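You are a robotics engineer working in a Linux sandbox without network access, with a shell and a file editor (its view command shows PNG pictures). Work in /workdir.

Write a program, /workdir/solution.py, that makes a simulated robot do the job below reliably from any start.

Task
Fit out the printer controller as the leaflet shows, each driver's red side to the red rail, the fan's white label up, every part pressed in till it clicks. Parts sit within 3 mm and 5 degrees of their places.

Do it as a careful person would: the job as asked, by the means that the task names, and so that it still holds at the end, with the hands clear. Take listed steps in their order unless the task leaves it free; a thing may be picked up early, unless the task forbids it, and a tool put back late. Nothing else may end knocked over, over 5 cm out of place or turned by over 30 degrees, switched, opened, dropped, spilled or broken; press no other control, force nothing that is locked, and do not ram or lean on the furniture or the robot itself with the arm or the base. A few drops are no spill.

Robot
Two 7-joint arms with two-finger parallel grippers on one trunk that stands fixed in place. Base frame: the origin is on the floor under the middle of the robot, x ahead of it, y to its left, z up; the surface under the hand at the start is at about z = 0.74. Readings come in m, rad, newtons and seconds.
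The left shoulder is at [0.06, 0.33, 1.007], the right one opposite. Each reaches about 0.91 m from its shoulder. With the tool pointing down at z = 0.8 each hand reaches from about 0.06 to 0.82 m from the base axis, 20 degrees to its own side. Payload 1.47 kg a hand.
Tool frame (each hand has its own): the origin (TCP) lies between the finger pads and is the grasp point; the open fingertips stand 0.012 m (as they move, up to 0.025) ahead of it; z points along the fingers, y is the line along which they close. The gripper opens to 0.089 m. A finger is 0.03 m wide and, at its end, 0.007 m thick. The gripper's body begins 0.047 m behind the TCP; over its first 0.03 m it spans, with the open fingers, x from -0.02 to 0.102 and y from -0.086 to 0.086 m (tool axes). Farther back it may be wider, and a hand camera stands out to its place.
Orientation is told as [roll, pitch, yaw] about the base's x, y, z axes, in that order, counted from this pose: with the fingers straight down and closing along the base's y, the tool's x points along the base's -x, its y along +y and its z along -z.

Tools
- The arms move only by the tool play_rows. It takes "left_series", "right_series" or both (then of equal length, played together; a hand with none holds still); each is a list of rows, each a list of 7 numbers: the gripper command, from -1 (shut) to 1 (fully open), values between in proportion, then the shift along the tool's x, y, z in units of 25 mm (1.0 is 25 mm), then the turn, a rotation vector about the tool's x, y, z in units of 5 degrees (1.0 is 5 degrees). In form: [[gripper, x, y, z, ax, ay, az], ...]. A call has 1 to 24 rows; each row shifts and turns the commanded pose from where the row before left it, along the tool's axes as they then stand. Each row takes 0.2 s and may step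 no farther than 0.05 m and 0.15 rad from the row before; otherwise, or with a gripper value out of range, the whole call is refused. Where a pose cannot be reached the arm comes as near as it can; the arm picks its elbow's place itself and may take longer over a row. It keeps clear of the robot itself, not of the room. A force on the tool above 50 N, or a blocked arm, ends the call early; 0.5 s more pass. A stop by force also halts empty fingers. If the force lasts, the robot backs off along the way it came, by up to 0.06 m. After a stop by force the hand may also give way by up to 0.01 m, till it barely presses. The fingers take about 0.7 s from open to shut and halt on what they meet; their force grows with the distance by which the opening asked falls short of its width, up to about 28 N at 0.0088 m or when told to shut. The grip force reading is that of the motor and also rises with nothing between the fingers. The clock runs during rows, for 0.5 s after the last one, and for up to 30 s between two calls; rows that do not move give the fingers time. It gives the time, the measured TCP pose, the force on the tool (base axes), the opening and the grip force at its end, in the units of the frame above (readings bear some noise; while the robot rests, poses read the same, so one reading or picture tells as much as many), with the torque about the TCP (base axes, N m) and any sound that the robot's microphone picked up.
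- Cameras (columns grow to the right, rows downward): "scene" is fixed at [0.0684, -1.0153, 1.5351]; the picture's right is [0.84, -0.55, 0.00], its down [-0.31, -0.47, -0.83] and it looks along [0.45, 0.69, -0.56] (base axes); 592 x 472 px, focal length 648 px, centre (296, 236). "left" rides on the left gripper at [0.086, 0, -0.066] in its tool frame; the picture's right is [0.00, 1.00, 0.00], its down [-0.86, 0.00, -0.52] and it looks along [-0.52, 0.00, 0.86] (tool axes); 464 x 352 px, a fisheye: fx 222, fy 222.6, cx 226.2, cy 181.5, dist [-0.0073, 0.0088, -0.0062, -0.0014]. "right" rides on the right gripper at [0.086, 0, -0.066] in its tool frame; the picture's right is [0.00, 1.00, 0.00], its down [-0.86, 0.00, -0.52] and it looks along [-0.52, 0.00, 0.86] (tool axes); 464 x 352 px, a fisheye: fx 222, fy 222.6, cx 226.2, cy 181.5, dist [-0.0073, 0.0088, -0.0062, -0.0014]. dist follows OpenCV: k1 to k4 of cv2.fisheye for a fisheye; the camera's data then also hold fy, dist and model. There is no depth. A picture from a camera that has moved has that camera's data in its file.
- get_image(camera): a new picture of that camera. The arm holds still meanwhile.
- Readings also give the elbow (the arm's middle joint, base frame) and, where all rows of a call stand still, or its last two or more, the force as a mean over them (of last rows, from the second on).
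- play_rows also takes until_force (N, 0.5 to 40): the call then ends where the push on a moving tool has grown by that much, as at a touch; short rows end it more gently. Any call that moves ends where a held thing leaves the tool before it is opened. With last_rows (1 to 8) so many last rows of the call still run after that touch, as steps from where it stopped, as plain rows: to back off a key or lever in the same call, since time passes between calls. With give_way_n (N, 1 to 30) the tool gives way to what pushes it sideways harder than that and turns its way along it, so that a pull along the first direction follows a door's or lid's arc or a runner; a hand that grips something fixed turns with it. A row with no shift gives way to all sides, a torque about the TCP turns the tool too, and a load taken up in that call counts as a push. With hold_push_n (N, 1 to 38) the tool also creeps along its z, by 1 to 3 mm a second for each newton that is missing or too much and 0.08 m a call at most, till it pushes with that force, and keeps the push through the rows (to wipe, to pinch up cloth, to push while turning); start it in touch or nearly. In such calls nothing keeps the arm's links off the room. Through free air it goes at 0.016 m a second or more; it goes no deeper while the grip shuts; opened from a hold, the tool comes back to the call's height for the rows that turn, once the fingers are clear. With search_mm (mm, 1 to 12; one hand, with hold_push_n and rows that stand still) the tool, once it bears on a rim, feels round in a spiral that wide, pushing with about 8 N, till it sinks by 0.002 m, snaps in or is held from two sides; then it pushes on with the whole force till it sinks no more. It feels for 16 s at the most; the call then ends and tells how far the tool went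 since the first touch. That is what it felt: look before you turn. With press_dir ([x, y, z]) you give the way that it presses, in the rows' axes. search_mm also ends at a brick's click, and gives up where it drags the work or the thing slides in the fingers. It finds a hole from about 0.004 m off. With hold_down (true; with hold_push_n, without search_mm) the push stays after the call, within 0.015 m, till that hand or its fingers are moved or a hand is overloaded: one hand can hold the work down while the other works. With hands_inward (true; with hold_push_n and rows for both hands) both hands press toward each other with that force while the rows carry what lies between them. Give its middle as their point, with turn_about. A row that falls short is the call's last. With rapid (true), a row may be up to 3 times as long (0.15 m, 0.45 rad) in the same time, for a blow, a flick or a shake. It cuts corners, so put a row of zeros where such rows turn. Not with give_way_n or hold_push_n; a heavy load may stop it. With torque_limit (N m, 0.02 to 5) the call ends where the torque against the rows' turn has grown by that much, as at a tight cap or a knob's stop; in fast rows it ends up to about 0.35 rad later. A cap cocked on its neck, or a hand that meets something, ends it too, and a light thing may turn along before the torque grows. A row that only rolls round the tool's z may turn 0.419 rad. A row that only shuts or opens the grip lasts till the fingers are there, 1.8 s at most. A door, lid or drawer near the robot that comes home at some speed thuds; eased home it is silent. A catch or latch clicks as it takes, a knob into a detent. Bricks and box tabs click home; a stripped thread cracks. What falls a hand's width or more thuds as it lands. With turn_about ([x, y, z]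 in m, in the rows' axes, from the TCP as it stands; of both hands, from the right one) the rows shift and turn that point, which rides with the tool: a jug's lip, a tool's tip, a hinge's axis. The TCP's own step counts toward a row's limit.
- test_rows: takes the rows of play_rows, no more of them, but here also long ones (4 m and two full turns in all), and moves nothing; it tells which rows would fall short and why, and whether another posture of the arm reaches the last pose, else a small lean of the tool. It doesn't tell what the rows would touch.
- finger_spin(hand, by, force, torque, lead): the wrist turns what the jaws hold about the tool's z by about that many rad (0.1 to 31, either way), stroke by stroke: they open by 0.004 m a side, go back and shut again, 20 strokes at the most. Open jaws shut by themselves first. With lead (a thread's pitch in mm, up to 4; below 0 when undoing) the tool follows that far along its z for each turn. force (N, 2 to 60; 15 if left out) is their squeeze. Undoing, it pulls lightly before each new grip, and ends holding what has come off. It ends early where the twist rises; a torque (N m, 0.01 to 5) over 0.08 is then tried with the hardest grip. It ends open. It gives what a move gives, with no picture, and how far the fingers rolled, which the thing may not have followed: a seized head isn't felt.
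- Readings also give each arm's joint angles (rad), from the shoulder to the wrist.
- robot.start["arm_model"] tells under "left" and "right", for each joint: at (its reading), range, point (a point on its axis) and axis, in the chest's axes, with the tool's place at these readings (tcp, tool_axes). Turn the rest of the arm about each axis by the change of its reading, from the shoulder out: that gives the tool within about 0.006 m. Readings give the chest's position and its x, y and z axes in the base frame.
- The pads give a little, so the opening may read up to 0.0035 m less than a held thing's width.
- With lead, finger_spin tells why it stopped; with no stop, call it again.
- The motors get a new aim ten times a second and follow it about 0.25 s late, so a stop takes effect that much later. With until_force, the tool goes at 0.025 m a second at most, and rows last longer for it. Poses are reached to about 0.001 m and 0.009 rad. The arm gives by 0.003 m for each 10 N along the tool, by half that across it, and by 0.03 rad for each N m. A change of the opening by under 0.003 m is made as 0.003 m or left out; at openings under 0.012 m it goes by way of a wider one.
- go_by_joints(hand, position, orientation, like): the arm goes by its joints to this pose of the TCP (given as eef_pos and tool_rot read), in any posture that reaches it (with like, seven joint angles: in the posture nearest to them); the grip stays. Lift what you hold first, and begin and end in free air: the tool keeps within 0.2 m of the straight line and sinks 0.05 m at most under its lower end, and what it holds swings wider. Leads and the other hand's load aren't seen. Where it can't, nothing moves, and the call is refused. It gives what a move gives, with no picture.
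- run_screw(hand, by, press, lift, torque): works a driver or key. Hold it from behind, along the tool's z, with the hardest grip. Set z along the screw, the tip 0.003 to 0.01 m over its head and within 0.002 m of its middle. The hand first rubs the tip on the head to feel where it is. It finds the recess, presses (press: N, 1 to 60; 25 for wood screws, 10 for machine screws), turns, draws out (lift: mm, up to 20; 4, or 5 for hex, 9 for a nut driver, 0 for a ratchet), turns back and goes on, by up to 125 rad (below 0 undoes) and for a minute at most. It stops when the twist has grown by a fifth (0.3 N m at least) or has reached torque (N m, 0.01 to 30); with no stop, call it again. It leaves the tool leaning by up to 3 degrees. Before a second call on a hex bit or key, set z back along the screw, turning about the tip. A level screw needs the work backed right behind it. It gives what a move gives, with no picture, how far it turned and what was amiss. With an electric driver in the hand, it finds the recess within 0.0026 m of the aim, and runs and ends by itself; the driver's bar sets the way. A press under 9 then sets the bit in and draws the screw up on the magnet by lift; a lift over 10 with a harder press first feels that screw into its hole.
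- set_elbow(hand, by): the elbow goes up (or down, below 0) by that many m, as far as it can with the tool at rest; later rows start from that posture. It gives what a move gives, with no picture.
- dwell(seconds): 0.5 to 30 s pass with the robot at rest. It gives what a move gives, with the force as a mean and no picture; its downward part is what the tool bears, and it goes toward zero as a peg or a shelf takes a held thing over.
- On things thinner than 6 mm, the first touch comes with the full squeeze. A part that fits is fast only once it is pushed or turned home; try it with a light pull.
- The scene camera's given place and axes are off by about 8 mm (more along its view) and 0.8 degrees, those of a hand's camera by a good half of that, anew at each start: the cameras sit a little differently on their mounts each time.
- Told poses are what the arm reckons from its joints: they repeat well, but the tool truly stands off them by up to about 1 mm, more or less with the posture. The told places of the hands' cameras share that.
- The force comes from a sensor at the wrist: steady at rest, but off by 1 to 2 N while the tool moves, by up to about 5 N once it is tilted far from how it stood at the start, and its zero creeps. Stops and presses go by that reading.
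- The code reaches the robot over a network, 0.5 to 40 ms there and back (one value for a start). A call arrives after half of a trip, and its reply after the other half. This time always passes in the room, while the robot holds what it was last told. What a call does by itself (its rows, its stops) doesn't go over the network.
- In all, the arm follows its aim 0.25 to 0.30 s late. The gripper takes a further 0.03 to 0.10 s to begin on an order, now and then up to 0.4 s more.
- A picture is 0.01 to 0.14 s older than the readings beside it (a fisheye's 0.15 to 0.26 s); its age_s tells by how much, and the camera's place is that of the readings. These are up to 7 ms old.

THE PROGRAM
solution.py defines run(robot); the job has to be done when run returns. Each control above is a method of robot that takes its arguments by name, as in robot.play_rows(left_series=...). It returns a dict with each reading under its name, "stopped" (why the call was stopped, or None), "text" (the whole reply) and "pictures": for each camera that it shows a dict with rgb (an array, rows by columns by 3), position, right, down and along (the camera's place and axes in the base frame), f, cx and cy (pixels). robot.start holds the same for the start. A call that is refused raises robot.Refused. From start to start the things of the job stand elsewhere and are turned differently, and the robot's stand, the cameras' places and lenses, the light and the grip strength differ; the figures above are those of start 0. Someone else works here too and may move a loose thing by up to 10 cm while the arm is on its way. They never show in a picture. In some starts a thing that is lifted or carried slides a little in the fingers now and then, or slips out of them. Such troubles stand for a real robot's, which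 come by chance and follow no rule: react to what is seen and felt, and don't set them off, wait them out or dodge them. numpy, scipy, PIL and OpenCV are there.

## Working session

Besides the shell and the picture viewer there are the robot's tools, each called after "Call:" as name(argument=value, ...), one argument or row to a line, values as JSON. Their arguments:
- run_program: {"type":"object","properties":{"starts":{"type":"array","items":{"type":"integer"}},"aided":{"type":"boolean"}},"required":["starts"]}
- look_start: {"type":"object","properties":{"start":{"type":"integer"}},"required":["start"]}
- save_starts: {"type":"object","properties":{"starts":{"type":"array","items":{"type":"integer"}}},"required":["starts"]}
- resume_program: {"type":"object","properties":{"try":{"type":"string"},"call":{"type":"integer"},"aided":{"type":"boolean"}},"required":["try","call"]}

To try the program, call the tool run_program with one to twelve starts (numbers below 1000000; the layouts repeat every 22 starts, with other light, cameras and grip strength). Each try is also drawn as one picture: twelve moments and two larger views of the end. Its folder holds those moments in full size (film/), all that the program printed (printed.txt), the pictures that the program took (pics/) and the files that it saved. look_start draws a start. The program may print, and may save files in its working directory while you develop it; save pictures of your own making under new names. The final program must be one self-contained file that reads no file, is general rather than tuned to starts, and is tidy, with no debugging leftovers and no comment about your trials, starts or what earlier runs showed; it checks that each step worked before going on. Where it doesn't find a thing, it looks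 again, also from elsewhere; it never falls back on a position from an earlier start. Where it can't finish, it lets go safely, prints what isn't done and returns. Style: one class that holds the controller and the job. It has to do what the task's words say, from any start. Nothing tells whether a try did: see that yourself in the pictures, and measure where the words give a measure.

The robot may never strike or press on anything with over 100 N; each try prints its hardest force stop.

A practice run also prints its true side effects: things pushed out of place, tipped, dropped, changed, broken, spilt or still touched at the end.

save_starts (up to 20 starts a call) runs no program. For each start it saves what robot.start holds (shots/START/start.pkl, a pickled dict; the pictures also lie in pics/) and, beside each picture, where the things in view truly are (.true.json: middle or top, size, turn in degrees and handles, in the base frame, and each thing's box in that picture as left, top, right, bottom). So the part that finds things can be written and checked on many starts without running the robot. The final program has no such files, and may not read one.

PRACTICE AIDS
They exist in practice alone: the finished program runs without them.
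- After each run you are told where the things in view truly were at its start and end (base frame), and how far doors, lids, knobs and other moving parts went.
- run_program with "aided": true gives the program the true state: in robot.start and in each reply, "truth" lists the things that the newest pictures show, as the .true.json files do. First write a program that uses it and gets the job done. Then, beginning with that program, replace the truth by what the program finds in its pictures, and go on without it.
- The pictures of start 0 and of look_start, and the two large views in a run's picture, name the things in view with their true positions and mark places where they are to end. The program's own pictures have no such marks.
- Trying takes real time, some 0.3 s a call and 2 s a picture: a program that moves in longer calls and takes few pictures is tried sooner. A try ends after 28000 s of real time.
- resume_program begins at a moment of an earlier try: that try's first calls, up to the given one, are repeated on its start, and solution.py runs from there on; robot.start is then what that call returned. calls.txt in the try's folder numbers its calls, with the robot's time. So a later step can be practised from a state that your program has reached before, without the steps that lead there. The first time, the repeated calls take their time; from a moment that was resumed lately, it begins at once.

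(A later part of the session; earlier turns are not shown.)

```bash
cd /workdir; cat src/f_seeing.py
```

```text
    # ------------------------------------------------------------ taking pictures

    def snap(self, hand):
        picture = self.robot.get_image(camera=hand)['pictures'][hand]
        return Record(hand=hand, lens=self.lenses[hand], image=picture['rgb'] * np.float32(self.gains[hand] / 255),
                      tool=self.tool(hand), fingers=finger_model(self.width(hand)))

    def camera(self, view):
        return view.tool @ self.mounts[view.hand]

    def overview(self, shift=0.):
        """Pictures of the whole work top from above."""
        views = []
        for hand, side in SIDE.items():
            self.take_up(hand)
            for x, y, opening in ((.5, .28, 55), (.73, .28, 70), (.73, .09, 25), (.5, .09, 89)):
                above = pose(rot(np.pi * Z) @ rot(18 * DEG * Y) @ DOWN, [x - .06, side * y - .05, TABLE + .21])
                if self.travel(hand, shifted(above, shift * (Y - X))):
                    self.grip(hand, opening)
                    views.append(self.snap(hand))
        return views

    def look(self, point, distance, earlier=(), thing=None):
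        """A list with a close picture of a point or a thing there, from another side than the earlier ones, if there is a way."""
        heights, airspace, options = widened(self.heights(thing), 3), self.airspace(), []
        angles = grid(np.arange(0, 360, 20), (-15, 0, 15, 30, 45), (-20, 0, 20)) * DEG
        turns = rot(angles[:, :1] * Z) @ rot(angles[:, 1:2] * Y) @ rot(angles[:, 2:] * X) @ DOWN
        for hand, far in itertools.product(SIDE, (0, .03, .07)):
            mount, opening = self.mounts[hand], round(self.width(hand))
            tools = pose(turns, point - turns @ put(mount, np.multiply([0, -.12, .993], distance + far)))
            sight = (tools @ mount)[:, :3, 3] - point
            sight /= norm(sight)[:, None]
            line = point + sight[:, None] * np.arange(.008, .1, .004)[:, None]
            hidden = line[..., 2] < heights[cells(line)]
            free = ~hidden[:, 7:].any(1)
            free &= clearance(airspace, tools, np.vstack(hand_outline(opening, opening))) > .007
            if not free.any():
                continue
            joints, cost = postures(self.arms[hand], tools[free])
            cost += .12 * norm(joints - self.joints(hand)) + 15 * far + .3 * (hand in self.parked)
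            cost += 3 * (np.arccos(sight[free, 2]) - 25 * DEG) ** 2 + .5 * hidden[free].sum(1)
            for view in earlier:
                other = self.camera(view)[:3, 3] - point
                cost += 3 * np.maximum(0, 45 * DEG - np.arccos(np.clip(sight[free] @ other / norm(other), -1, 1)))
            options += [(cost[i], hand, tools[free][i]) for i in np.argsort(cost)[:2] if np.isfinite(cost[i])]
        for _, hand, tool in sorted(options, key=lambda option: option[0])[:5]:
            self.take_up(hand)
            if self.travel(hand, tool):
                return [self.anchored(self.snap(hand), point, thing)]
        return []

    def anchored(self, view, point, thing):
        """A view of a point in the case, with the hand's pose put right so that the case shows where it is known to be."""
        for case in self.named('case'):
            if not (thing and thing.kind.large) and norm(point - self.middle(case)) < .11:
                known = case.pose
                self.track(case, view)
                view.tool = known @ inv(case.pose) @ view.tool
                self.place(case, known)
        return view

    def calibrate(self, hand, views):
        """Finds the camera's true place from the fingers in its pictures, and its colour cast from the table."""
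        lens, start = self.lenses[hand], inv(self.mounts[hand])
        shifts, contrast = grid(*[np.arange(-12, 13, 2) * MM] * 3), 0
        for view in views:
            near = render(lens, [(view.fingers, start)], np.r_[0, 0, lens.size])[1]
            rim = np.where(cv2.erode(near, np.ones((9, 9))) > 0, 0, cv2.dilate(near, np.ones((9, 9))))
            v, u = np.nonzero(rim[:np.nonzero(near)[0].min() + 50])
            v, u = v[::7], u[::7]
            pixels = project(lens, lens.rays[1][:, v, u].T / rim[v, u, None] + shifts[:, None])
            pixels = np.clip(pixels + .5, 0, lens.size - 1).astype(int)
            sign = near[v, u] > 0
            contrast -= np.log(view.image.mean(2) + .1)[pixels[..., 1], pixels[..., 0]] @ (sign - sign.mean())
        start = shifted(start, shifts[contrast.argmax()])
        sights = [(view, np.eye(4), view.fingers, []) for view in views]
        self.mounts[hand] = inv(align(sights, start, start, (5, 5, 5, .26, .26, .26), (3, 2, 2, 1.5, 1, 1, .7, .7, .7)))
        colours = np.vstack([blur(view.image, 2)[40:200:2, 90:370:2].reshape(-1, 3) for view in views])
        colours = colours[(colours.min(1) > .55 * colours.max(1)) & (colours.min(1) > .15)]
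        greenest = colours[np.argsort(colours[:, 0] / colours[:, 1])[:int(.4 * len(colours))]]
        self.gains[hand] = np.float32(PALETTE['table'] / np.median(greenest, 0))
        for view in views:
            view.image *= self.gains[hand]

    # ------------------------------------------------------------ finding things

    def items(self, view, things):
        """The fingers and the things, as the view's camera has them."""
        to_camera = inv(self.camera(view))
        return [(view.fingers, inv(self.mounts[view.hand]))] + [(t.kind.model, to_camera @ t.pose) for t in things]

    def evidence(self, view, known, point=None):
        """For each material and pixel, how much likelier it is than what is known to be there."""
        lens, camera, items = view.lens, self.camera(view), self.items(view, known)
        codes = colour_codes(view.image)
        likelihood = self.likelihood[:, codes]
        faces, near = render(lens, items, np.r_[0, 0, lens.size])
        expected = np.concatenate([[MATERIAL['table']]] + [shape.materials for shape, _ in items])[faces]
        usual = likelihood[[MATERIAL['table'], MATERIAL['wood']]].max(0)
        usual = np.maximum(usual, 0)
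        for material in np.unique(expected):
            usual = np.where(widened(np.uint8(expected == material), 2), np.maximum(usual, likelihood[material]), usual)
        size = int(.011 * lens.focal[0] / (camera[2, 3] - TABLE))
        yellow, orange = likelihood[[MATERIAL['yellow'], MATERIAL['orange']]]
        cloth = narrowed(np.uint8(blur(np.float32(yellow > np.maximum(usual, orange)), 1.5) > .5), size)
        usual = np.where(widened(cloth, size + 3), np.maximum(usual, yellow), usual)
        distance = 0 if point is None else norm(point - camera[:3, 3])
        hidden = (faces > 0) & (faces <= len(view.fingers.planes)) | (near * (distance - .02) > 1)
        rays = lens.rays[1]
        clear = (widened(np.uint8(hidden), 1) == 0) & (rays[2] > .53) & (rays[1] < .4)
        clear[[0, -1]] = clear[:, [0, -1]] = False
        least = -2 * np.where(faces > 0, np.clip(view.image.max(2) / .3, .4, 1) ** 2, 1)
        evidence = np.array([np.int8(np.clip(layer - usual, least, 3) * UNIT) * clear for layer in likelihood])
        return Record(lens=lens, to_camera=inv(camera), clear=clear, codes=codes, evidence=evidence, distance=distance,
                      depth=1 / (near + .01) + .004)

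    @staticmethod
    def seen_at(sight, points):
        """The pixels of points on the work top, and how well each is seen there."""
        local = put(sight.to_camera, points)
        pixels = np.clip(project(sight.lens, local) + .5, 0, sight.lens.size - 1).astype(int)
        steep = np.maximum(-local @ sight.to_camera[:3, 2] / norm(local), 0)
        v, u = pixels[..., 1], pixels[..., 0]
        return v, u, sight.clear[v, u] * (steep > .45) * steep ** 2 / norm(local) ** 2

    def mosaic(self, sights, layers, tiles=TILES):
        """The layers of several pictures, laid over the tiles of the work top."""
        total, weights = 0, 1e-6
        for sight, layer in zip(sights, layers):
            v, u, weight = self.seen_at(sight, tiles)
            total, weights = total + weight * layer[v, u], weights + weight
        return np.float32(total / weights)

    def on_board(self, points, margin=0.):
        return (abs(put(inv(self.board), points)[..., :2]) < BOARD[:2] / 2 + margin).all(-1)

    def find_board(self, sights):
        wooden = np.tanh(self.likelihood[MATERIAL['wood']] - self.likelihood[MATERIAL['table']])
        wood = blur(self.mosaic(sights, [wooden[sight.codes] for sight in sights]), 1)
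        best, reach = np.array([.65, 0, -np.pi / 2]), np.array([.3, .4, np.pi / 2])
        along = np.linspace(-.95, .95, 30)[:, None]
        edge = np.vstack([s * k + along * k[::-1] for k in np.eye(2) for s in (-1, 1)])
        outward = np.where(abs(edge) == 1, edge, 0)
        for count, depth in ((31, .025), (13, .012), (11, .006), (11, .003), (9, .003)):
            options = best + reach * grid(*[np.linspace(-1, 1, count)] * 3)
            contrast = 0
            for sign, piece in itertools.product((-1, 1), np.split(np.arange(len(edge)), 12)):
                points = (edge * BOARD[:2] / 2 + sign * depth * outward)[piece] @ [1, 1j] * np.exp(1j * options[:, 2:])
                i, j = ((np.stack([points.real, points.imag], -1) + options[:, None, :2] - TILES[0, 0, :2]) / (TILE * MM)).T
                contrast -= sign * cv2.remap(wood, np.float32(j), np.float32(i), cv2.INTER_LINEAR).sum(0)
            best, reach = options[contrast.argmax()], reach * 4 / count
        return pose(rot(best[2] * Z), [*best[:2], TABLE + BOARD[2]])

    def map_board(self, board):
        """Notes the board and its holders. If it has moved, the loose parts are forgotten."""
        corners = np.array([[1, 1, 0], [1, -1, 0], [-1, -1, 0], [-1, 1, 0]]) * BOARD / 2
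        moved = self.board is None or norm(put(board, corners) - put(self.board, corners)).max() > .005
        self.things = [t for t in self.things if t.seat or t.name == 'case' or t.name in PARTS and not moved]
        self.things += [self.thing(name, board @ pose(position=[x * MM, y * MM, 0])) for name in HOLDERS for x, y in HOLDERS[name]]
        self.board, self.floor[:] = board, TABLE
        cv2.fillConvexPoly(self.floor, np.transpose(cells(put(board, corners))[::-1]), TABLE + BOARD[2])

    def map_ground(self, sights):
        """Heights of the table and the board, and of whatever else is large: low beside the board, a slope behind it,
        and high beyond the table's ends."""
        free = self.on_board(TILES, .01) | (stamped(np.zeros(MAP_SIZE, np.float32), self.things)[cells(TILES)] > 0)
        table = self.likelihood[MATERIAL['table']] > self.likelihood[[MATERIAL['wood'], MATERIAL['white']]].max(0, initial=1)
        for sight in sights:
            v, u, weight = self.seen_at(sight, TILES)
            free |= (blur(np.float32(table[sight.codes]), 1)[v, u] > .8) & (weight > 0)
        large = widened(narrowed(np.uint8(~free), 6), 6) > 0
        aside, depth, _ = put(inv(self.board), TILES).transpose(2, 0, 1)
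        behind = large & (depth > BOARD[1] / 2)
        heights = np.where(behind, np.minimum(.01 + 2.1 * TILE * MM * np.cumsum(behind, 0), .28), .06 * large * (depth > -.2))
        heights = np.maximum(heights, .2 * (abs(aside) > .57))
        self.table = np.where(depth > -.2, ~large, narrowed(np.uint8(~large), 6) > 0) & (abs(aside) < .53)
        self.ground = np.maximum(self.floor, np.float32(TABLE + np.kron(heights, np.ones((TILE, TILE)))))

    @staticmethod
    def thing(name, T, **facts):
        return Record(**{'name': name, 'kind': KINDS[name], 'pose': T, 'views': [], 'sureness': 1., 'odd': False,
                         'inspected': False, 'seat': None, 'failures': [], 'moves': 0, **facts})

    def named(self, name):
        return [t for t in self.things if t.name == name]

    def others(self, *things):
        return [t for t in self.things if all(t is not other for other in things)]

    def middle(self, thing):
        return put(thing.pose, thing.kind.model.middle)

    def heights(self, skip=None):
        return stamped(self.ground, self.others(skip, self.held))

    def airspace(self):
        """The heights to keep above on the way, with room for things that haven't been seen."""
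        heights = widened(self.heights(), 10)
        return np.maximum(heights, np.minimum(heights, TABLE + .08) + self.astray).clip(TABLE + (.04 if self.named('lid') else .06))

    def place(self, thing, T):
        """Records a thing's pose, and that of all that is seated or lies in it."""
        for part in self.others(thing, self.held):
            if part.seat and part.seat.base == thing.name:
                self.place(part, T @ part.seat.pose)
            elif thing.name == 'case' and not part.seat and part.name in PARTS and self.in_case(part):
                change = T @ inv(thing.pose)
                part.pose, part.views = change @ part.pose, [Record(**{**vars(v), 'tool': change @ v.tool}) for v in part.views]
        thing.pose = T

    def refine(self, thing, views, spread, axes=np.eye(3), **options):
        middle = self.middle(thing)
        near = [t for t in self.others(thing) if norm(self.middle(t) - middle) < .03 + norm(t.kind.model.size + thing.kind.model.size) / 2]
        sights = [(view, inv(self.camera(view)), thing.kind.model, self.items(view, near)) for view in views]
        return align(sights, thing.pose, pose(axes, middle), spread, **options)

    def best_fit(self, thing, view, starts, spread, axes=np.eye(3)):
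        """Refines a thing's pose from several starts and keeps what explains the view best; in doubt, the first."""
        area, fits = window(view.lens, put(inv(self.camera(view)) @ starts[0], thing.kind.hull), 10), []
        for thing.pose in starts:
            thing.pose = self.refine(thing, [view], spread, axes)
            rest = len(starts) > 1 and misfit(view, self.items(view, self.others(thing) + [thing]), area, True)
            fits.append((rest * (1.03 if fits else 1), thing.pose))
        return min(fits, key=lambda fit: fit[0])[1]

    def clarity(self, thing, view):
        """The share of the detail round a thing's place in a view that the thing explains."""
        area = window(view.lens, put(inv(self.camera(view)) @ thing.pose, thing.kind.model.points), 2)
        if min(area[2:] - area[:2]) < 6:
            return 0.
        without, along = (misfit(view, self.items(view, self.others(thing) + extra), area, True) for extra in ([], [thing]))
        return 1 - along / without

    def candidates(self, name, point, sights, radius, tumbled, guess, floors):
        """The best place within radius of a point for each turn of a thing: at rest, as guessed, or also tumbled anyhow.
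        It lies as low as one of two height maps allows, or between the two."""
        kind, steps, spot = KINDS[name], np.linspace(-radius, radius, 13), point * [1, 1, 0]
        yaws = [np.arange(0, 360 / kind.turns ** abs(up[2]), 5 if kind.large else 12) * DEG for up in kind.rests]
        turns = [(turn, False) for up, yaw in zip(kind.rests, yaws) for turn in rot(np.outer(yaw, Z)) @ aligning(up, Z)]
        if tumbled and name == 'lid':
            turns += [(turn @ rot(angle * DEG * axis), False) for turn, _ in turns[::2] for axis in (X, Y) for angle in (-24, -12, 12, 24)]
        elif tumbled and not kind.large:
            turns += [(turn, True) for turn in Rotation.random(1600 // kind.turns, random_state=0).as_matrix()]
        nudges, options = grid(*[np.linspace(-.003, .003, 7)] * 2, [0]), []
        for turn, odd in turns:
            T, offsets = resting(kind.model, turn, spot), grid(*[steps[2:-2] if odd else steps] * 2, [0])
            skin = put(T, kind.skin) - spot
            high, low = (-gaps(heights, spot + offsets, skin[np.argsort(skin[:, 2])[:len(skin) // 2:2]]) for heights in floors)
            count = 3 if odd else 1 + int(np.ceil(abs(high - low).max() / .01 - .1))
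            levels = np.linspace(low, np.maximum(high, low + .006 * odd), count)
            for group in levels[:, None] if kind.large else [levels]:
                options.append((raised(T, group.mean()), np.vstack(offsets + (group - group.mean())[..., None] * Z), odd))
        for holder in self.named(kind.holder):
            if norm(holder.pose[:2, 3] - point[:2]) < radius + .01:
                headlong = resting(kind.model, holder.pose[:3, :3] @ DOWN, holder.pose[:3, 3] + .008 * Z)
                options += [(raised(holder.pose, kind.perch), nudges, False), (headlong, nudges, False)]
        for case, socket, height in itertools.product(self.named('case'), kind.sockets, (.5, 3, 6)):
            inserted = case.pose @ pose(position=np.array([*socket, height]) * MM)
            if name not in ('lid', 'fan') and norm((inserted[:3, 3] - point)[:2]) < radius:
                options += [(T, np.zeros((1, 3)), False) for T in inserted @ turned([0, np.pi])]
        if guess and guess.name == name:
            options.append((guess.pose, nudges, guess.odd))
        for T, offsets, odd in options:
            scores = match(sights, kind.model, T, offsets)[0]
            yield self.thing(name, shifted(T, offsets[scores.argmax()]), score=scores.max(), odd=odd)

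    def identify(self, names, point, views, radius, closely=False, guess=None):
        """The thing of one of these names that the views show near a point, or None."""
        sights = [self.evidence(view, self.things, point) for view in views]
        weights = np.array([self.seen_at(sight, point)[2] for sight in sights])
        best = [i for i in np.argsort(-weights)[:3 + closely] if weights[i] > 0]
        if not best:
            return None
        views, sights = [views[i] for i in best], [sights[i] for i in best]
        floor = stamped(self.floor, [t for t in self.things if t.seat or t.kind.large or t.name in HOLDERS])
        floors = floor, narrowed(floor, 18 if KINDS[names[0]].large else 3)
        for reach, tumbled in ((2.5 * radius, False), (radius, True)) if closely else ((radius, False),):
            found = [t for name in names for t in self.candidates(name, point, sights, reach, tumbled, guess, floors)]
            found.sort(key=lambda t: -t.score)
            point = self.middle(found[0])
        finalists = []
        for t in found:
            rivals = [other for other in finalists if other.odd == t.odd]
            if t.score > .5 * found[0].score and len(rivals) < 5 and not any(self.alike(t, other, 25 * DEG) for other in rivals):
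                finalists.append(t)
        around = point + grid(*[(-1, 1)] * 3) * (.012 + norm(found[0].kind.model.size) / 3)
        areas = [window(view.lens, put(inv(self.camera(view)), around), 2) for view in views]
        inner, outer = narrowed(floor, 1), widened(floor, 3)
        for t in finalists:
            if t.kind.large:
                t.pose = self.refine(t, views, FREE, blurs=(6, 6, 4, 4, 3))
            t.pose = self.refine(t, views, FREE if t.odd or t.kind.large else RESTING)
            (t.score,), area = match(sights, t.kind.model, t.pose, np.zeros((1, 3)), 3000)
            t.sureness, t.views = t.score / area, views
            misfits = [misfit(view, self.items(view, self.things + [t]), area) for view, area in zip(views, areas)]
            skin = put(t.pose, t.kind.skin)
            sunk, afloat = np.mean(skin[:, 2] < inner[cells(skin)] - .002), (skin[:, 2] - outer[cells(skin)]).min() > .003
            t.merit = t.score * (1 - .1 * t.odd - sunk - .1 * afloat) - .25 * np.mean(misfits)
            t.clarity = max(self.clarity(t, view) for view in views) if closely and not t.kind.large else .3
        self.note('finalists', finalists)
        finalists = sorted((t for t in finalists if t.clarity > (.11 if t.sureness > .3 else .2)), key=lambda t: -t.merit)
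        at_rest = [t for t in finalists if not t.odd and self.alike(t, finalists[0], 12 * DEG, .003)]
        return next(iter(at_rest + finalists), None)

    def alike(self, a, b, angle, distance=1.):
        symmetric = turned(np.arange(a.kind.turns) * 2 * np.pi / a.kind.turns)
        return (a.name == b.name and norm(self.middle(a) - self.middle(b)) < distance
                and norm(rotvec(inv(b.pose) @ a.pose @ symmetric)).min() < angle)

    def in_case(self, thing):
        return any(t is not thing and (abs(put(inv(t.pose), self.middle(thing))[:2]) < t.kind.model.size[:2] / 2).all()
                   for t in self.named('case'))

    def covered(self, thing):
        return thing.name == 'case' and any(self.in_case(lid) for lid in self.named('lid') if lid is not self.held)

    def inspect(self, thing):
        """Takes close pictures of a thing from two sides, in doubt from four, and notes what they show.
        Forgets the thing if it isn't there."""
        point, views = self.middle(thing), []
        distance, radius = (.21, .02) if thing.kind.large else (.135, max(.009, .3 * thing.kind.model.size[0]))
        for _ in range(2):
            for _ in range(2):
                views += self.look(point, distance, views, thing)
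            self.things = self.others(thing)
            found = self.identify(same_colour(thing.name), point, views, radius, True, thing)
            self.things.append(thing)
            self.note('inspect', thing, found)
            if found:
                self.update(thing, found)
                point = self.middle(thing)
            if not (self.in_case(thing) or found and found.odd):
                break
        if not found:
            self.things, self.unsettled = self.others(thing), True
            self.vain.append(point)
        return found is not None

    def update(self, thing, found):
        thing.name, thing.kind, thing.odd, thing.inspected = found.name, found.kind, found.odd, True
        thing.views, thing.sureness, thing.score, thing.clarity = found.views, found.sureness, found.score, found.clarity
        self.place(thing, found.pose)
        thing.odd |= thing.name == 'lid' and not thing.seat and self.in_case(thing)

    def shown(self, thing, view, nudges):
        """The nudge at which a view shows a thing best, how sure that is, and the area (mm2) of it in view."""
        sight = self.evidence(view, self.others(thing), self.middle(thing))
        scores, area = match([sight], thing.kind.model, thing.pose, nudges, 1000)
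        return nudges[scores.argmax()], scores.max() / area, area

    def track(self, thing, view):
        """Brings a thing's pose up to date with a new view; false if it isn't where it was."""
        nudge, sureness, area = self.shown(thing, view, grid(*[np.linspace(-.004, .004, 9)] * 2, [0]))
        before, large = thing.pose, thing.kind.large
        if area < .15 * thing.kind.model.size[:2].prod() / MM ** 2 or self.covered(thing):
            return True
        if norm(nudge) > .002:
            thing.pose = self.best_fit(thing, view, [before, shifted(before, nudge)], (4, 4, .2, .2, .2, 10))
        if large or norm(self.middle(thing) - put(before, thing.kind.model.middle)) > .002:
            thing.views = []
        thing.views = thing.views[-2:] + [view]
        if len(thing.views) > 1:
            thing.pose = self.refine(thing, thing.views, FREE if thing.odd else RESTING)
        thing.pose = self.refine(thing, [view], (4, 4, 2, 1, 1, 4) if large else (3, 3, .2, .2, .2, 10))
        present = sureness > np.clip(.4 * thing.sureness, .3, .5) or self.clarity(thing, view) > .12
        self.note('track' if present else 'track lost', thing, before, sureness, area, view)
        after, thing.pose = thing.pose, before
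        self.place(thing, after if present else before)
        return present

    def missing(self, names):
        return sum(max(1, len(KINDS[name].sockets)) - len(self.named(name)) for name in names)

    def heat(self, kind, views, tiles, closely):
        """For each tile, how much the views show there of a kind's colour, or faintly of its other ones."""
        sights = [self.evidence(view, self.things) for view in views]
        likeliest = self.likelihood > self.likelihood.max(0) - 1
        shares = {**dict.fromkeys(kind.model.materials, .25 * closely), kind.colour: 1}
        layers = [np.max([np.maximum(sight.evidence[k], 0) * likeliest[k, sight.codes] * share / UNIT for k, share in shares.items()], 0)
                  for sight in sights]
        heat = blur(self.mosaic(sights, layers, tiles), max(kind.model.size[:2].min(), .02) / 3 / (TILE * MM))
        heat *= (put(inv(self.board), TILES)[..., 1] < BOARD[1] / 2 + .04) & self.on_board(TILES, .35 if closely else .2)
        if not kind.large:
            heat *= narrowed(np.uint8(self.table), 2)
        for holder in self.named('wifi holder') if kind.holder == 'wifi holder' else ():
            heat[norm(TILES - holder.pose[:3, 3]) < .003] += .3
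        return heat

    def promise(self, points):
        """Less than 1 for places that have been inspected in vain."""
        return .4 ** sum(norm((points - point)[..., :2]) < .015 for point in self.vain)

    def search(self, name, views, closely=False, near=None):
        """Adds to the known things those of this kind's colour that are missing and that the views show."""
        kind, names = KINDS[name], same_colour(name)
        count = self.missing(names)
        if count <= 0:
            return
        tiles, size, lift = TILES.copy(), kind.model.size[:2].min(), .6 * kind.model.size.min()
        if closely:
            tiles[..., 2] = stamped(self.floor, [t for t in self.things if t.kind.large])[cells(TILES)] + lift
        heat, found = self.heat(kind, views, tiles, closely) * self.promise(tiles), []
        if near is not None:
            heat /= 1 + (norm(tiles - near) / .2) ** 2
        for _ in range(count + 2):
            point = tiles.reshape(-1, 3)[heat.argmax()]
            if heat.max() < (.04 if closely else .15) or closely and sum(t.clarity > .25 for t in found) == count:
                break
            heat[norm((tiles - point)[..., :2]) < max(.018, .8 * size)] = 0
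            if closely:
                thing = self.thing(name, resting(kind.model, np.eye(3), point - lift * Z), odd=True)
            else:
                thing = self.identify(names, point, views, max(.012, .3 * size))
            if thing and (not closely or self.inspect(thing)):
                found.append(thing)
                self.things = self.others(thing) + [thing]
                self.place(thing, thing.pose)
        self.things = self.others(*sorted(found, key=lambda t: -t.score * t.clarity * self.promise(self.middle(t)))[count:])

    def survey(self, shift=0.):
        """Finds the board, the free table and the things that are missing. The first survey calibrates the cameras."""
        views = self.overview(shift)
        for hand in SIDE if self.board is None else ():
            self.calibrate(hand, [view for view in views if view.hand == hand])
        sights = [self.evidence(view, []) for view in views]
        self.map_board(self.find_board(sights))
        self.search('case', views)
        self.search('lid', views)
        self.map_ground(sights)
        for name in PARTS:
            self.search(name, views)
        for case in self.named('case') if self.missing(PARTS) and shift else ():
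            for x in (-.05, 0, .05):
                views += self.look(put(case.pose, x * X), .13)
        for name in ['case'] + PARTS:
            self.search(name, views, True)
        self.map_ground(sights)
        self.unsettled = False
        self.note('survey')

    def find(self, name):
        """A loose thing of this name, freshly inspected. Surveys the top anew, from ever other places, if any is missing."""
        shifts = [0, .04, -.04]
        while True:
            loose = [t for t in self.named(name) if t.kind.large or not t.seat]
            if shifts and (self.unsettled or self.missing([name]) > 0):
                doubtful = [t for t in self.things if t.name in same_colour(name) and not t.seat]
                self.things = self.others(*doubtful * (self.missing([name]) > self.missing(same_colour(name))))
                self.survey(shifts.pop(0))
            elif not loose:
                return None
            else:
                thing = min(loose, key=lambda t: (len(t.failures) // 4, not t.moves, not self.in_case(t), not t.inspected, -self.elbow_room(t)))
                thing.inspected &= not self.covered(thing)
                if thing.inspected or self.covered(thing):
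                    return thing
                self.inspect(thing)

    def distance(self, thing, other):
        return norm(put(other.pose, other.kind.hull) - self.middle(thing)).min()

    def elbow_room(self, thing):
        return min(self.distance(thing, other) for other in self.others(thing))

    def note(self, *words):
        pass
```

```bash
cd /workdir; cat src/g_planning.py; cat src/e_robot.py
```

```text
    # ------------------------------------------------------------ planning

    def groups(self, kind):
        if kind.groups is None:
            kind.groups = grasp_groups(kind.model)
        return kind.groups

    def obstacles(self, skip=None):
        heights = self.heights(skip)
        return Record(bare=heights, tight=widened(heights, 1), roomy=widened(heights, 4), coarse=widened(heights, 10))

    def room(self, kind, T, obstacles, most_lean):
        """For a thing at a pose, what each grasp of each group costs for its nearness to the obstacles."""
        costs = {}
        for number, group in enumerate(self.groups(kind)):
            turn = T[:3, :3] @ group.turn
            if lean(turn) > most_lean or abs(turn[2, 1]) > .35:
                continue
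            places, (fingers, body) = put(T, group.places), (points @ turn.T for points in hand_outline(group.width, group.opening))
            fingers, body = fingers[np.argsort(fingers[:, 2])[:280]], body[np.argsort(body[:, 2])[:300]]
            free = np.arange(len(places))
            for count in (8, 60):
                free = free[gaps(obstacles.tight, places[free], fingers[:count]) > 0]
            gap, wide_gap = (gaps(heights, places[free], fingers) for heights in (obstacles.tight, obstacles.roomy))
            body_gap = gaps(obstacles.coarse, places[free], body)
            cost = np.full(len(places), np.inf)
            cost[free] = np.where((gap > 0) & (body_gap > .004), .8 * (wide_gap < 0), np.inf)
            cost[free] += .3 * np.exp(-abs(gap) / .0015) + 1.5 * np.exp(-abs(body_gap) / .005)
            if np.isfinite(cost.min()):
                costs[number] = cost + .3 * (lean(turn) / STEEPEST) ** 4 + 4 * turn[2, 1] ** 2
        return costs

    def effort(self, tools):
        """For each hand and tool pose, how awkward it is to be there and a little above."""
        both = np.r_[tools, raised(tools, .06)]
        return np.array([postures(self.arms[hand], both)[1].reshape(2, -1).max(0) for hand in SIDE])

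    def berth(self, kind, T, obstacles, most_lean=STEEPEST, **facts):
        """A pose in which a thing may be taken or left, with the costs of the grasps there."""
        room, groups = self.room(kind, T, obstacles, most_lean), self.groups(kind)
        tools = [T @ pose(groups[k].turn, groups[k].places[(cost + groups[k].cost).argmin()]) for k, cost in room.items()]
        effort = dict(zip(room, self.effort(np.array(tools)).T[..., None])) if room else {}
        return Record(**{'poses': T[None], 'room': room, 'effort': effort, 'value': np.full(1, np.inf), 'lands': None,
                         'toll': 0, 'base': None, **facts})

    def spots(self, kind, obstacles):
        """A free place on the table for each hand to set things down at."""
        clear = np.uint8(self.table & (obstacles.tight[cells(TILES)] < TABLE + MM))
        margin = cv2.distanceTransform(clear, cv2.DIST_L2, 5)[::5, ::5] * TILE * MM - norm(kind.model.size[:2]) / 2
        places = TILES[::5, ::5] - BOARD[2] * Z
        merit = 3 * np.minimum(margin, .07) - 9 * (margin < .02)
        return [places.reshape(-1, 3)[(merit - norm(places - [.4, .24 * side, TABLE])).argmax()] for side in SIDE.values()]

    def spot_efforts(self, spot, obstacles):
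        """The effort of each hand at a spot, by the tool's yaw and pitch."""
        angles = grid(YAWS, PITCHES)
        tools = pose(rot(angles[:, :1] * Z) @ rot(angles[:, 1:] * Y) @ DOWN, spot)
        fingers, body = hand_outline(18, 30)
        tools = shifted(tools, -tools[:, :3, 2] * tip_reach(18) * MM + np.outer(.003 + .015 * abs(np.sin(angles[:, 1])), Z))
        if tuple(spot) not in self.efforts:
            self.efforts[tuple(spot)] = self.effort(tools)
        blocked = clearance(widened(obstacles.coarse - (obstacles.coarse < TABLE + MM), 8), tools, body) < .004
        return np.where(blocked, np.inf, self.efforts[tuple(spot)]).reshape(2, len(YAWS), len(PITCHES))

    def table_berths(self, kind, obstacles):
        """The thing's resting poses on the free spots, and the leaning poses from which it falls upright."""
        if kind.stances is None:
            stances = [(aligning(up, Z), 0) for up in kind.rests]
            stances += [(rot(s * angle * DEG * axis), angle / 40) for angle in range(6, (kind.slack or 0) + 1, 6)
                        for axis in (X, Y) for s in (-1, 1)]
            flat = Record(tight=None, roomy=None, coarse=None)
            kind.stances = [(turn, toll, self.room(kind, resting(kind.model, turn, np.zeros(3)), flat, STEEPEST))
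                            for turn, toll in stances]
        spots, berths = self.spots(kind, obstacles), []
        tables = np.array([self.spot_efforts(spot, obstacles) for spot in spots])
        for turn, toll, room in kind.stances:
            effort = {}
            for number in room:
                yaw, pitch, _ = Rotation.from_matrix(turn @ kind.groups[number].turn @ DOWN).as_euler('ZYX')
                column = tables[..., abs(PITCHES - pitch).argmin()]
                effort[number] = np.hstack(np.roll(column, -round(yaw / YAWS[1]), 2))
            poses = np.vstack([resting(kind.model, rot(np.outer(YAWS, Z)) @ turn, spot) for spot in spots])
            berths.append(Record(poses=poses, room=room, effort=effort, value=np.full(len(poses), np.inf), toll=toll,
                                 lands=berths[0] if toll else None, base=None))
        return berths

    def holder_berths(self, thing, obstacles):
        berths = []
        for holder in self.things:
            taken = any(t is not thing and t is not holder and norm(self.middle(t) - self.middle(holder)) < .018 for t in self.things)
            if holder.name == thing.kind.holder and not taken:
                for T in holder.pose @ turned([0, np.pi]):
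                    home = self.berth(thing.kind, raised(T, thing.kind.perch), obstacles, base=holder, toll=.3)
                    berths += [home, self.berth(thing.kind, raised(T, thing.kind.perch + .002), obstacles, base=holder, toll=.5, lands=home)]
        return berths

    def seat_berths(self, kind, seat, obstacles):
        berths, (base,) = [], self.named(seat.base)
        for T in base.pose @ seat.pose @ turned(np.arange(kind.turns) * 2 * np.pi / kind.turns):
            berth = self.berth(kind, T, obstacles, tilt(T) + DEG, base=base, value=np.zeros(1))
            for number, cost in berth.room.items():
                group = kind.groups[number]
                cost += 200 * norm(group.places[:, :2]) + (5 if kind.holder else .3) * abs(group.turn[0, 1])
            berths.append(berth)
        return berths

    def moves(self, kind, source, targets):
        """The cost from each pose of the source, for each target and group of grasps and for both hands."""
        for target in targets:
            value = (target.lands or target).value + target.toll + 1
            if np.isfinite(value.min()):
                for number in source.room.keys() & target.room.keys():
                    costs = source.room[number] + target.room[number] + kind.groups[number].cost
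                    arrival = target.effort[number] + value
                    yield costs.min() + source.effort[number] + arrival.min(1, keepdims=True), target, number, costs, arrival

    def plan(self, thing, seat, earlier=None):
        """The first move of the cheapest chain that brings a thing to its seat, or without one to a free spot.
        A thing that offers no proper grasp is pinched as it lies, only to be put down again."""
        kind, obstacles = thing.kind, self.obstacles(thing)
        stops = on_table = self.table_berths(kind, obstacles)
        if seat:
            stops = on_table + self.holder_berths(thing, obstacles)
            seats = self.seat_berths(kind, seat, obstacles)
            for _, stop in itertools.product(range(3), stops):
                if stop.lands is None:
                    for total, *_ in self.moves(kind, stop, seats + stops):
                        stop.value = np.minimum(stop.value, total.min(0))
            stops = [stop for stop in stops + seats if not (thing.odd and stop.base)]
        else:
            for stop in stops:
                stop.value[:] = 0
        gap = clearance(self.floor, thing.pose[None], kind.skin)[0]
        source = self.berth(kind, raised(thing.pose, -gap * (abs(gap) < .0015)), obstacles)
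        move = self.choose(thing, source, stops, obstacles, earlier)
        if move:
            move.seat = seat if move.base and move.base.kind.large else None
        stubborn = move is None or len(thing.failures) % 4 > 1 and (thing.odd or self.in_case(thing))
        if stubborn and not kind.large and any(np.isfinite(stop.value).any() for stop in on_table):
            return self.pinch(thing, obstacles, earlier) or move
        return move

    def bias(self, thing, hand, turn, earlier):
        """What a grasp costs more for being like those that have failed, or less for being like the earlier plan's."""
        failed = sum(hand == other and np.trace(turn @ past.T) > 2.9 for other, past in thing.failures)
        kept = earlier is not None and hand == earlier.hand and np.trace(turn @ earlier.turn.T) > 2.97
        return 1.5 * failed - kept + .2 * (hand in self.parked)

    def choose(self, thing, source, targets, obstacles, earlier):
        """The cheapest move from the source to one of the targets."""
        kind, options = thing.kind, []
        for total, target, number, costs, arrival in self.moves(kind, source, targets):
            turn = thing.pose[:3, :3] @ kind.groups[number].turn
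            for index, hand in enumerate(SIDE):
                cost = total[index, 0] + self.bias(thing, hand, turn, earlier)
                options.append((cost, hand, target, kind.groups[number], costs.argmin(), arrival[index].argmin(), turn))
        for cost, hand, target, group, place, which, turn in sorted(options, key=lambda option: option[0])[:40]:
            grasp, end = pose(group.turn, group.places[place]), target.poses[which]
            tools = np.array([source.poses[0], end]) @ grasp
            fingers, body = hand_outline(group.width, group.opening)
            if (np.isfinite(cost + self.effort(tools)[list(SIDE).index(hand)].sum())
                    and clearance(obstacles.coarse, tools, body).min() > .003):
                wide = clearance(obstacles.tight, tools, hand_outline(group.width, group.opening + 6)[0]) > -.0001
                return Record(hand=hand, grasp=grasp, turn=turn, width=group.width, openings=group.opening + 5 * wide, cost=cost,
                              gap=clearance(obstacles.tight, tools[:1], fingers)[0], rough=False, start=thing.pose, end=end,
                              lands=(target.lands or target).poses[which], base=target.base,
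                              within=None if target.base is None else inv(target.base.pose) @ end)
        return None

    def pinch(self, thing, obstacles, earlier):
        """A move that only lifts a thing, by whatever stands out. A poor hold is taken once all else has been tried."""
        found = pinches(thing.kind.model, thing.pose, (obstacles.bare, obstacles.tight), len(thing.failures))
        options = [(rating, tool @ turned(flip), width, opening) for rating, tool, width, opening in zip(*found) for flip in (0, np.pi)
                   if width > 0 and rating > (-3 if len(thing.failures) > 3 else .5)]
        moves = []
        for (rating, tool, width, opening), *efforts in zip(options, *self.effort(np.array([o[1] for o in options])) if options else ()):
            if clearance(obstacles.roomy, tool[None], hand_outline(round(width), round(opening))[1])[0] > .002:
                moves += [Record(hand=hand, grasp=inv(thing.pose) @ tool, turn=tool[:3, :3], width=width, openings=[opening] * 2, gap=0,
                                 cost=effort - rating + self.bias(thing, hand, tool[:3, :3], earlier), rough=True, start=thing.pose)
                          for hand, effort in zip(SIDE, efforts) if np.isfinite(effort)]
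        return min(moves, key=lambda move: move.cost, default=None)

    def stroke(self, thing, case):
        """For a part that lies flat in the case: the hand and the poses in which the shut fingers, pressed on it,
        slide it to the clearing there and square it up as far as they can. None if there is nothing to gain."""
        middle, skin, local = self.middle(thing), put(thing.pose, thing.kind.skin), inv(case.pose) @ thing.pose
        way, top = (put(case.pose, CLEARING) - middle) * [1, 1, 0], skin[:, 2].max()
        askew = (np.arctan2(local[1, 0], local[0, 0]) + np.pi / 2) % np.pi - np.pi / 2
        if top > case.pose[2, 3] + .008:
            return None
        yaws, offsets = np.split(grid(YAWS, (-.008, 0, .008), np.linspace(-.006, .006, 5), [0]), [1], 1)
        turns = levelled(case.pose)[:3, :3] @ rot(yaws * Z) @ DOWN
        tools = pose(turns, skin[skin[:, 2] > top - MM].mean(0) + (turns @ offsets[..., None])[..., 0] + tip_reach(0) * MM * Z)
        obstacles, (fingers, body), steps, options = self.obstacles(thing), hand_outline(0, 0), np.linspace(0, 1, 6), []
        for shift, turn in itertools.product((way, way / 2, 0 * way), askew * np.array([1, .6, .3, 0])):
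            gain = norm(shift) / .003 + abs(turn) / (10 * DEG)
            paths = (shifted(turned(-turn * steps), middle + np.outer(steps, shift)) @ pose(position=-middle))[:, None] @ tools
            tight, roomy, coarse = (np.min([clearance(heights, poses, points) for poses in paths], 0) > 0 for heights, points in
                                    ((obstacles.tight, fingers), (widened(obstacles.tight, 1), fingers), (obstacles.roomy, body)))
            for i in np.flatnonzero(tight & coarse & (gain > 1)):
                options.append((norm(offsets[i] * [100, 300, 0]) + 2 * ~roomy[i] - gain, paths[[0, -1], i]))
        options = sorted(options, key=lambda option: option[0])[:40]
        strokes = [(cost + effort.max(), hand, ends) for cost, ends in options for hand, effort in zip(SIDE, self.effort(ends))]
        cost, *stroke = min(strokes, key=lambda stroke: stroke[0], default=[np.inf])
        return stroke if np.isfinite(cost) else None


# ---------------------------------------------------------------- the robot and the job

TABLE = .74
MAP_CORNER, MAP_SIZE = np.array([.1, -.75]), (1050, 1500)
TILE = 3
TILES = np.dstack([*(np.indices(np.floor_divide(MAP_SIZE, TILE)) * TILE * MM + (MAP_CORNER + MM)[:, None, None]),
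                   np.full(np.floor_divide(MAP_SIZE, TILE), TABLE + BOARD[2])])
STEEPEST, REACH = 61 * DEG, .69
YAWS, PITCHES = np.arange(0, 360, 15) * DEG, np.arange(-60, 61, 7.5) * DEG
RESTING, FREE = (6, 6, .5, .3, .3, 20), (6, 6, 6, 20, 20, 20)


def cells(points):
    index = np.clip(((points[..., :2] - MAP_CORNER) / MM + .5).astype(int), 0, np.subtract(MAP_SIZE, 1))
    return index[..., 0], index[..., 1]


def clearance(heights, tools, points):
    """For each tool pose, how far the lowest of the points is above the height map."""
    world = points @ tools[:, :3, :3].transpose(0, 2, 1) + tools[:, None, :3, 3]
    return (world[..., 2] - heights[cells(world)]).min(1, initial=1)


def gaps(heights, places, points):
    """Like clearance, for one set of points moved to each of the places; without a map, above a height of 0."""
    if heights is None:
        return places[:, 2] + points[:, 2].min()
    rows, columns = cells(places)
    index = (rows * MAP_SIZE[1] + columns)[:, None] + np.rint(points[:, :2] / MM).astype(int) @ [MAP_SIZE[1], 1]
    return places[:, 2] + (np.float32(points[:, 2]) - heights.take(index, mode='clip')).min(1)


def widened(heights, margin):
    return cv2.dilate(heights, np.ones((2 * margin + 1,) * 2, np.uint8))


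def narrowed(mask, margin):
    return cv2.erode(mask, np.ones((2 * margin + 1,) * 2, np.uint8))


def stamped(ground, things):
    """A height map with the things' solids put on it."""
    heights = np.zeros_like(ground)
    poses = [levelled(t.pose) if tilt(t.pose) < 2 * DEG else t.pose for t in things]
    solids = [corners for t, T in zip(things, poses) for corners in put(T, t.kind.model.corners)]
    for corners in sorted(solids, key=lambda corners: corners[:, 2].max()):
        cv2.fillConvexPoly(heights, cv2.convexHull(np.int32(np.transpose(cells(corners)[::-1]))), corners[:, 2].max())
    return np.maximum(heights, ground)


class Fitter:
    def __init__(self, robot):
        self.robot, self.reading = robot, robot.start
        self.arms = {hand: arm_model(robot.start, hand) for hand in SIDE}
        self.lenses = {hand: lens_model(robot.start['pictures'][hand]) for hand in SIDE}
        self.mounts, self.opening, self.parked = {}, {}, set()
        for hand in SIDE:
            picture = robot.start['pictures'][hand]
            camera = pose(np.transpose([picture[key] for key in ('right', 'down', 'along')]), picture['position'])
            self.mounts[hand] = inv(self.tool(hand)) @ camera
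            self.opening[hand] = self.width(hand)
        self.gains, self.likelihood = dict.fromkeys(SIDE, 1.), colour_table()
        self.ground = np.full(MAP_SIZE, TABLE + .07, np.float32)
        self.floor = np.full(MAP_SIZE, TABLE, np.float32)
        self.board = self.table = self.held = None
        self.clicked, self.unsettled, self.astray = False, True, 0.
        self.things, self.vain, self.load, self.efforts = [], [], np.zeros((0, 3)), {}

    # ------------------------------------------------------------ moving

    def tool(self, hand):
        turn = Rotation.from_euler('xyz', self.reading[hand + '_tool_rot']).as_matrix()
        return pose(turn @ DOWN, self.reading[hand + '_eef_pos'])

    def joints(self, hand):
        return np.array(self.reading[hand + '_joint angles'])

    def width(self, hand):
        return self.reading[hand + '_width'] / MM

    def weight(self, hand):
        return -self.reading[hand + '_force'][2]

    def call(self, control, **arguments):
        """True if the call ran to its end, false if it was stopped, None if it was refused."""
        try:
            self.reading = getattr(self.robot, control)(**arguments)
        except self.robot.Refused as refusal:
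            self.note('refused', refusal)
            return None
        self.clicked |= 'snap' in str(self.reading.get('heard'))
        return not self.reading['stopped']

    def play(self, hand, steps, **options):
        """Plays twists of the tool as rows; false if the call was stopped."""
        grip = np.clip(self.opening[hand] / 44.5 - 1, -1, 1)
        rows = np.c_[np.full(len(steps), grip), steps / np.repeat([.025, 5 * DEG], 3)].tolist()
        return all(self.call('play_rows', **{hand + '_series': rows[i:i + 24]}, **options) for i in range(0, len(rows), 24))

    def grip(self, hand, opening):
        self.opening[hand] = opening
        self.play(hand, np.zeros((3, 6)))

    def line(self, hand, target, pace=.03, settle=2, **options):
        """Moves the tool straight to target; false if it was stopped on the way."""
        start = self.tool(hand)
        way = untwist(inv(start) @ target)
        count = int(max(norm(way[:3]) / pace, norm(way[3:]) / .12)) + 1
        poses = between(start, target, np.linspace(0, 1, count + 1))
        return self.play(hand, np.r_[untwist(inv(poses[:-1]) @ poses[1:]), np.zeros((settle, 6))], **options)

    def swing(self, hand, target, joints, splits=3):
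        """Goes to a pose by the joints; a way that is refused is gone in halves."""
        angles = Rotation.from_matrix(target[:3, :3] @ DOWN).as_euler('xyz')
        done = self.call('go_by_joints', hand=hand, position=target[:3, 3].tolist(), orientation=angles.tolist(), like=joints.tolist())
        if done is None and splits:
            halfway = (self.joints(hand) + joints) / 2
            legs = (forward(self.arms[hand], halfway[None])[0][0], halfway), (target, joints)
            return all(self.swing(hand, *leg, splits - 1) for leg in legs)
        return bool(done)

    def arrived(self, hand, target):
        return norm(untwist(inv(self.tool(hand)) @ target) * [1, 1, 1, .08, .08, .08]) < 3 * MM

    def route(self, hand, target):
        """A way to a pose that keeps clear of everything: where to rise to first, and the legs to go by the joints.
        It is as low as it may be; at need the arm folds on the way, or is drawn in at its ends."""
        arm, heights, opening = self.arms[hand], self.airspace(), round(self.width(hand))
        points = np.r_[(*hand_outline(opening, opening), self.load)]
        ends, share = np.array([self.tool(hand), target]), np.linspace(0, 1, 21)
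        lowest = (ends[:, 2, :3] @ points.T).min(1) + ends[:, 2, 3]
        outward = (ends[:, :3, 3] - arm.points[0]) * [1, 1, 0]
        levels = TABLE + np.array([0, .05, .07, .09, .12, .15, .12, .15, .2])
        for drawn, (level, fold) in itertools.product((0, .08), zip(levels, [0] * 6 + [.4] * 3)):
            rises = np.maximum(level - lowest, 0)
            first, last = shifted(raised(ends, rises), -drawn * outward * (norm(outward) > .6)[:, None] * (rises > 0)[:, None])
            start = postures(arm, first[None], self.joints(hand))[0][0] if rises[0] else self.joints(hand)
            (goal,), (cost,) = postures(arm, last[None])
            path = start + np.outer(share, goal - start) + np.outer(1 - abs(2 * share - 1), [0, -fold, 0, 0, 0, 0, 0])
            tools = forward(arm, path)[0]
            margin = .006 + .025 * min(1, abs(goal - start).max()) * np.sin(np.pi * share)
            slopes = np.r_[between(ends[0], first, share[4::4]), between(target, last, share[4::4])]
            if (np.isfinite(cost) and (clearance(heights, tools, points) > margin).all()
                    and (not drawn or clearance(heights, slopes, points).min() > 0)):
                stray = norm(tools[:, :3, 3] - between(first, last, share)[:, :3, 3]).max()
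                split = fold or stray > .12 or tools[:, 2, 3].min() < min(first[2, 3], last[2, 3]) - .035
                return first if rises[0] else None, [(tools[10], path[10])] * bool(split) + [(last, goal)]
        return None, []

    def travel(self, hand, target):
        """Brings the tool to a pose in free air; false if it didn't get there."""
        first, legs = self.route(hand, target)
        self.parked.discard(hand)
        return (bool(legs) and (first is None or self.line(hand, first, settle=0)) and all(self.swing(hand, *leg) for leg in legs)
                and self.line(hand, target) and self.arrived(hand, target))

    def park(self, hand):
        if hand not in self.parked:
            side = SIDE[hand]
            self.travel(hand, pose(rot(side * 130 * DEG * Z) @ DOWN, [.33, .56 * side, 1.06]))
            self.parked.add(hand)

    def take_up(self, hand):
        """Clears the way for one hand by parking the other."""
        self.park('left' if hand == 'right' else 'right')
```

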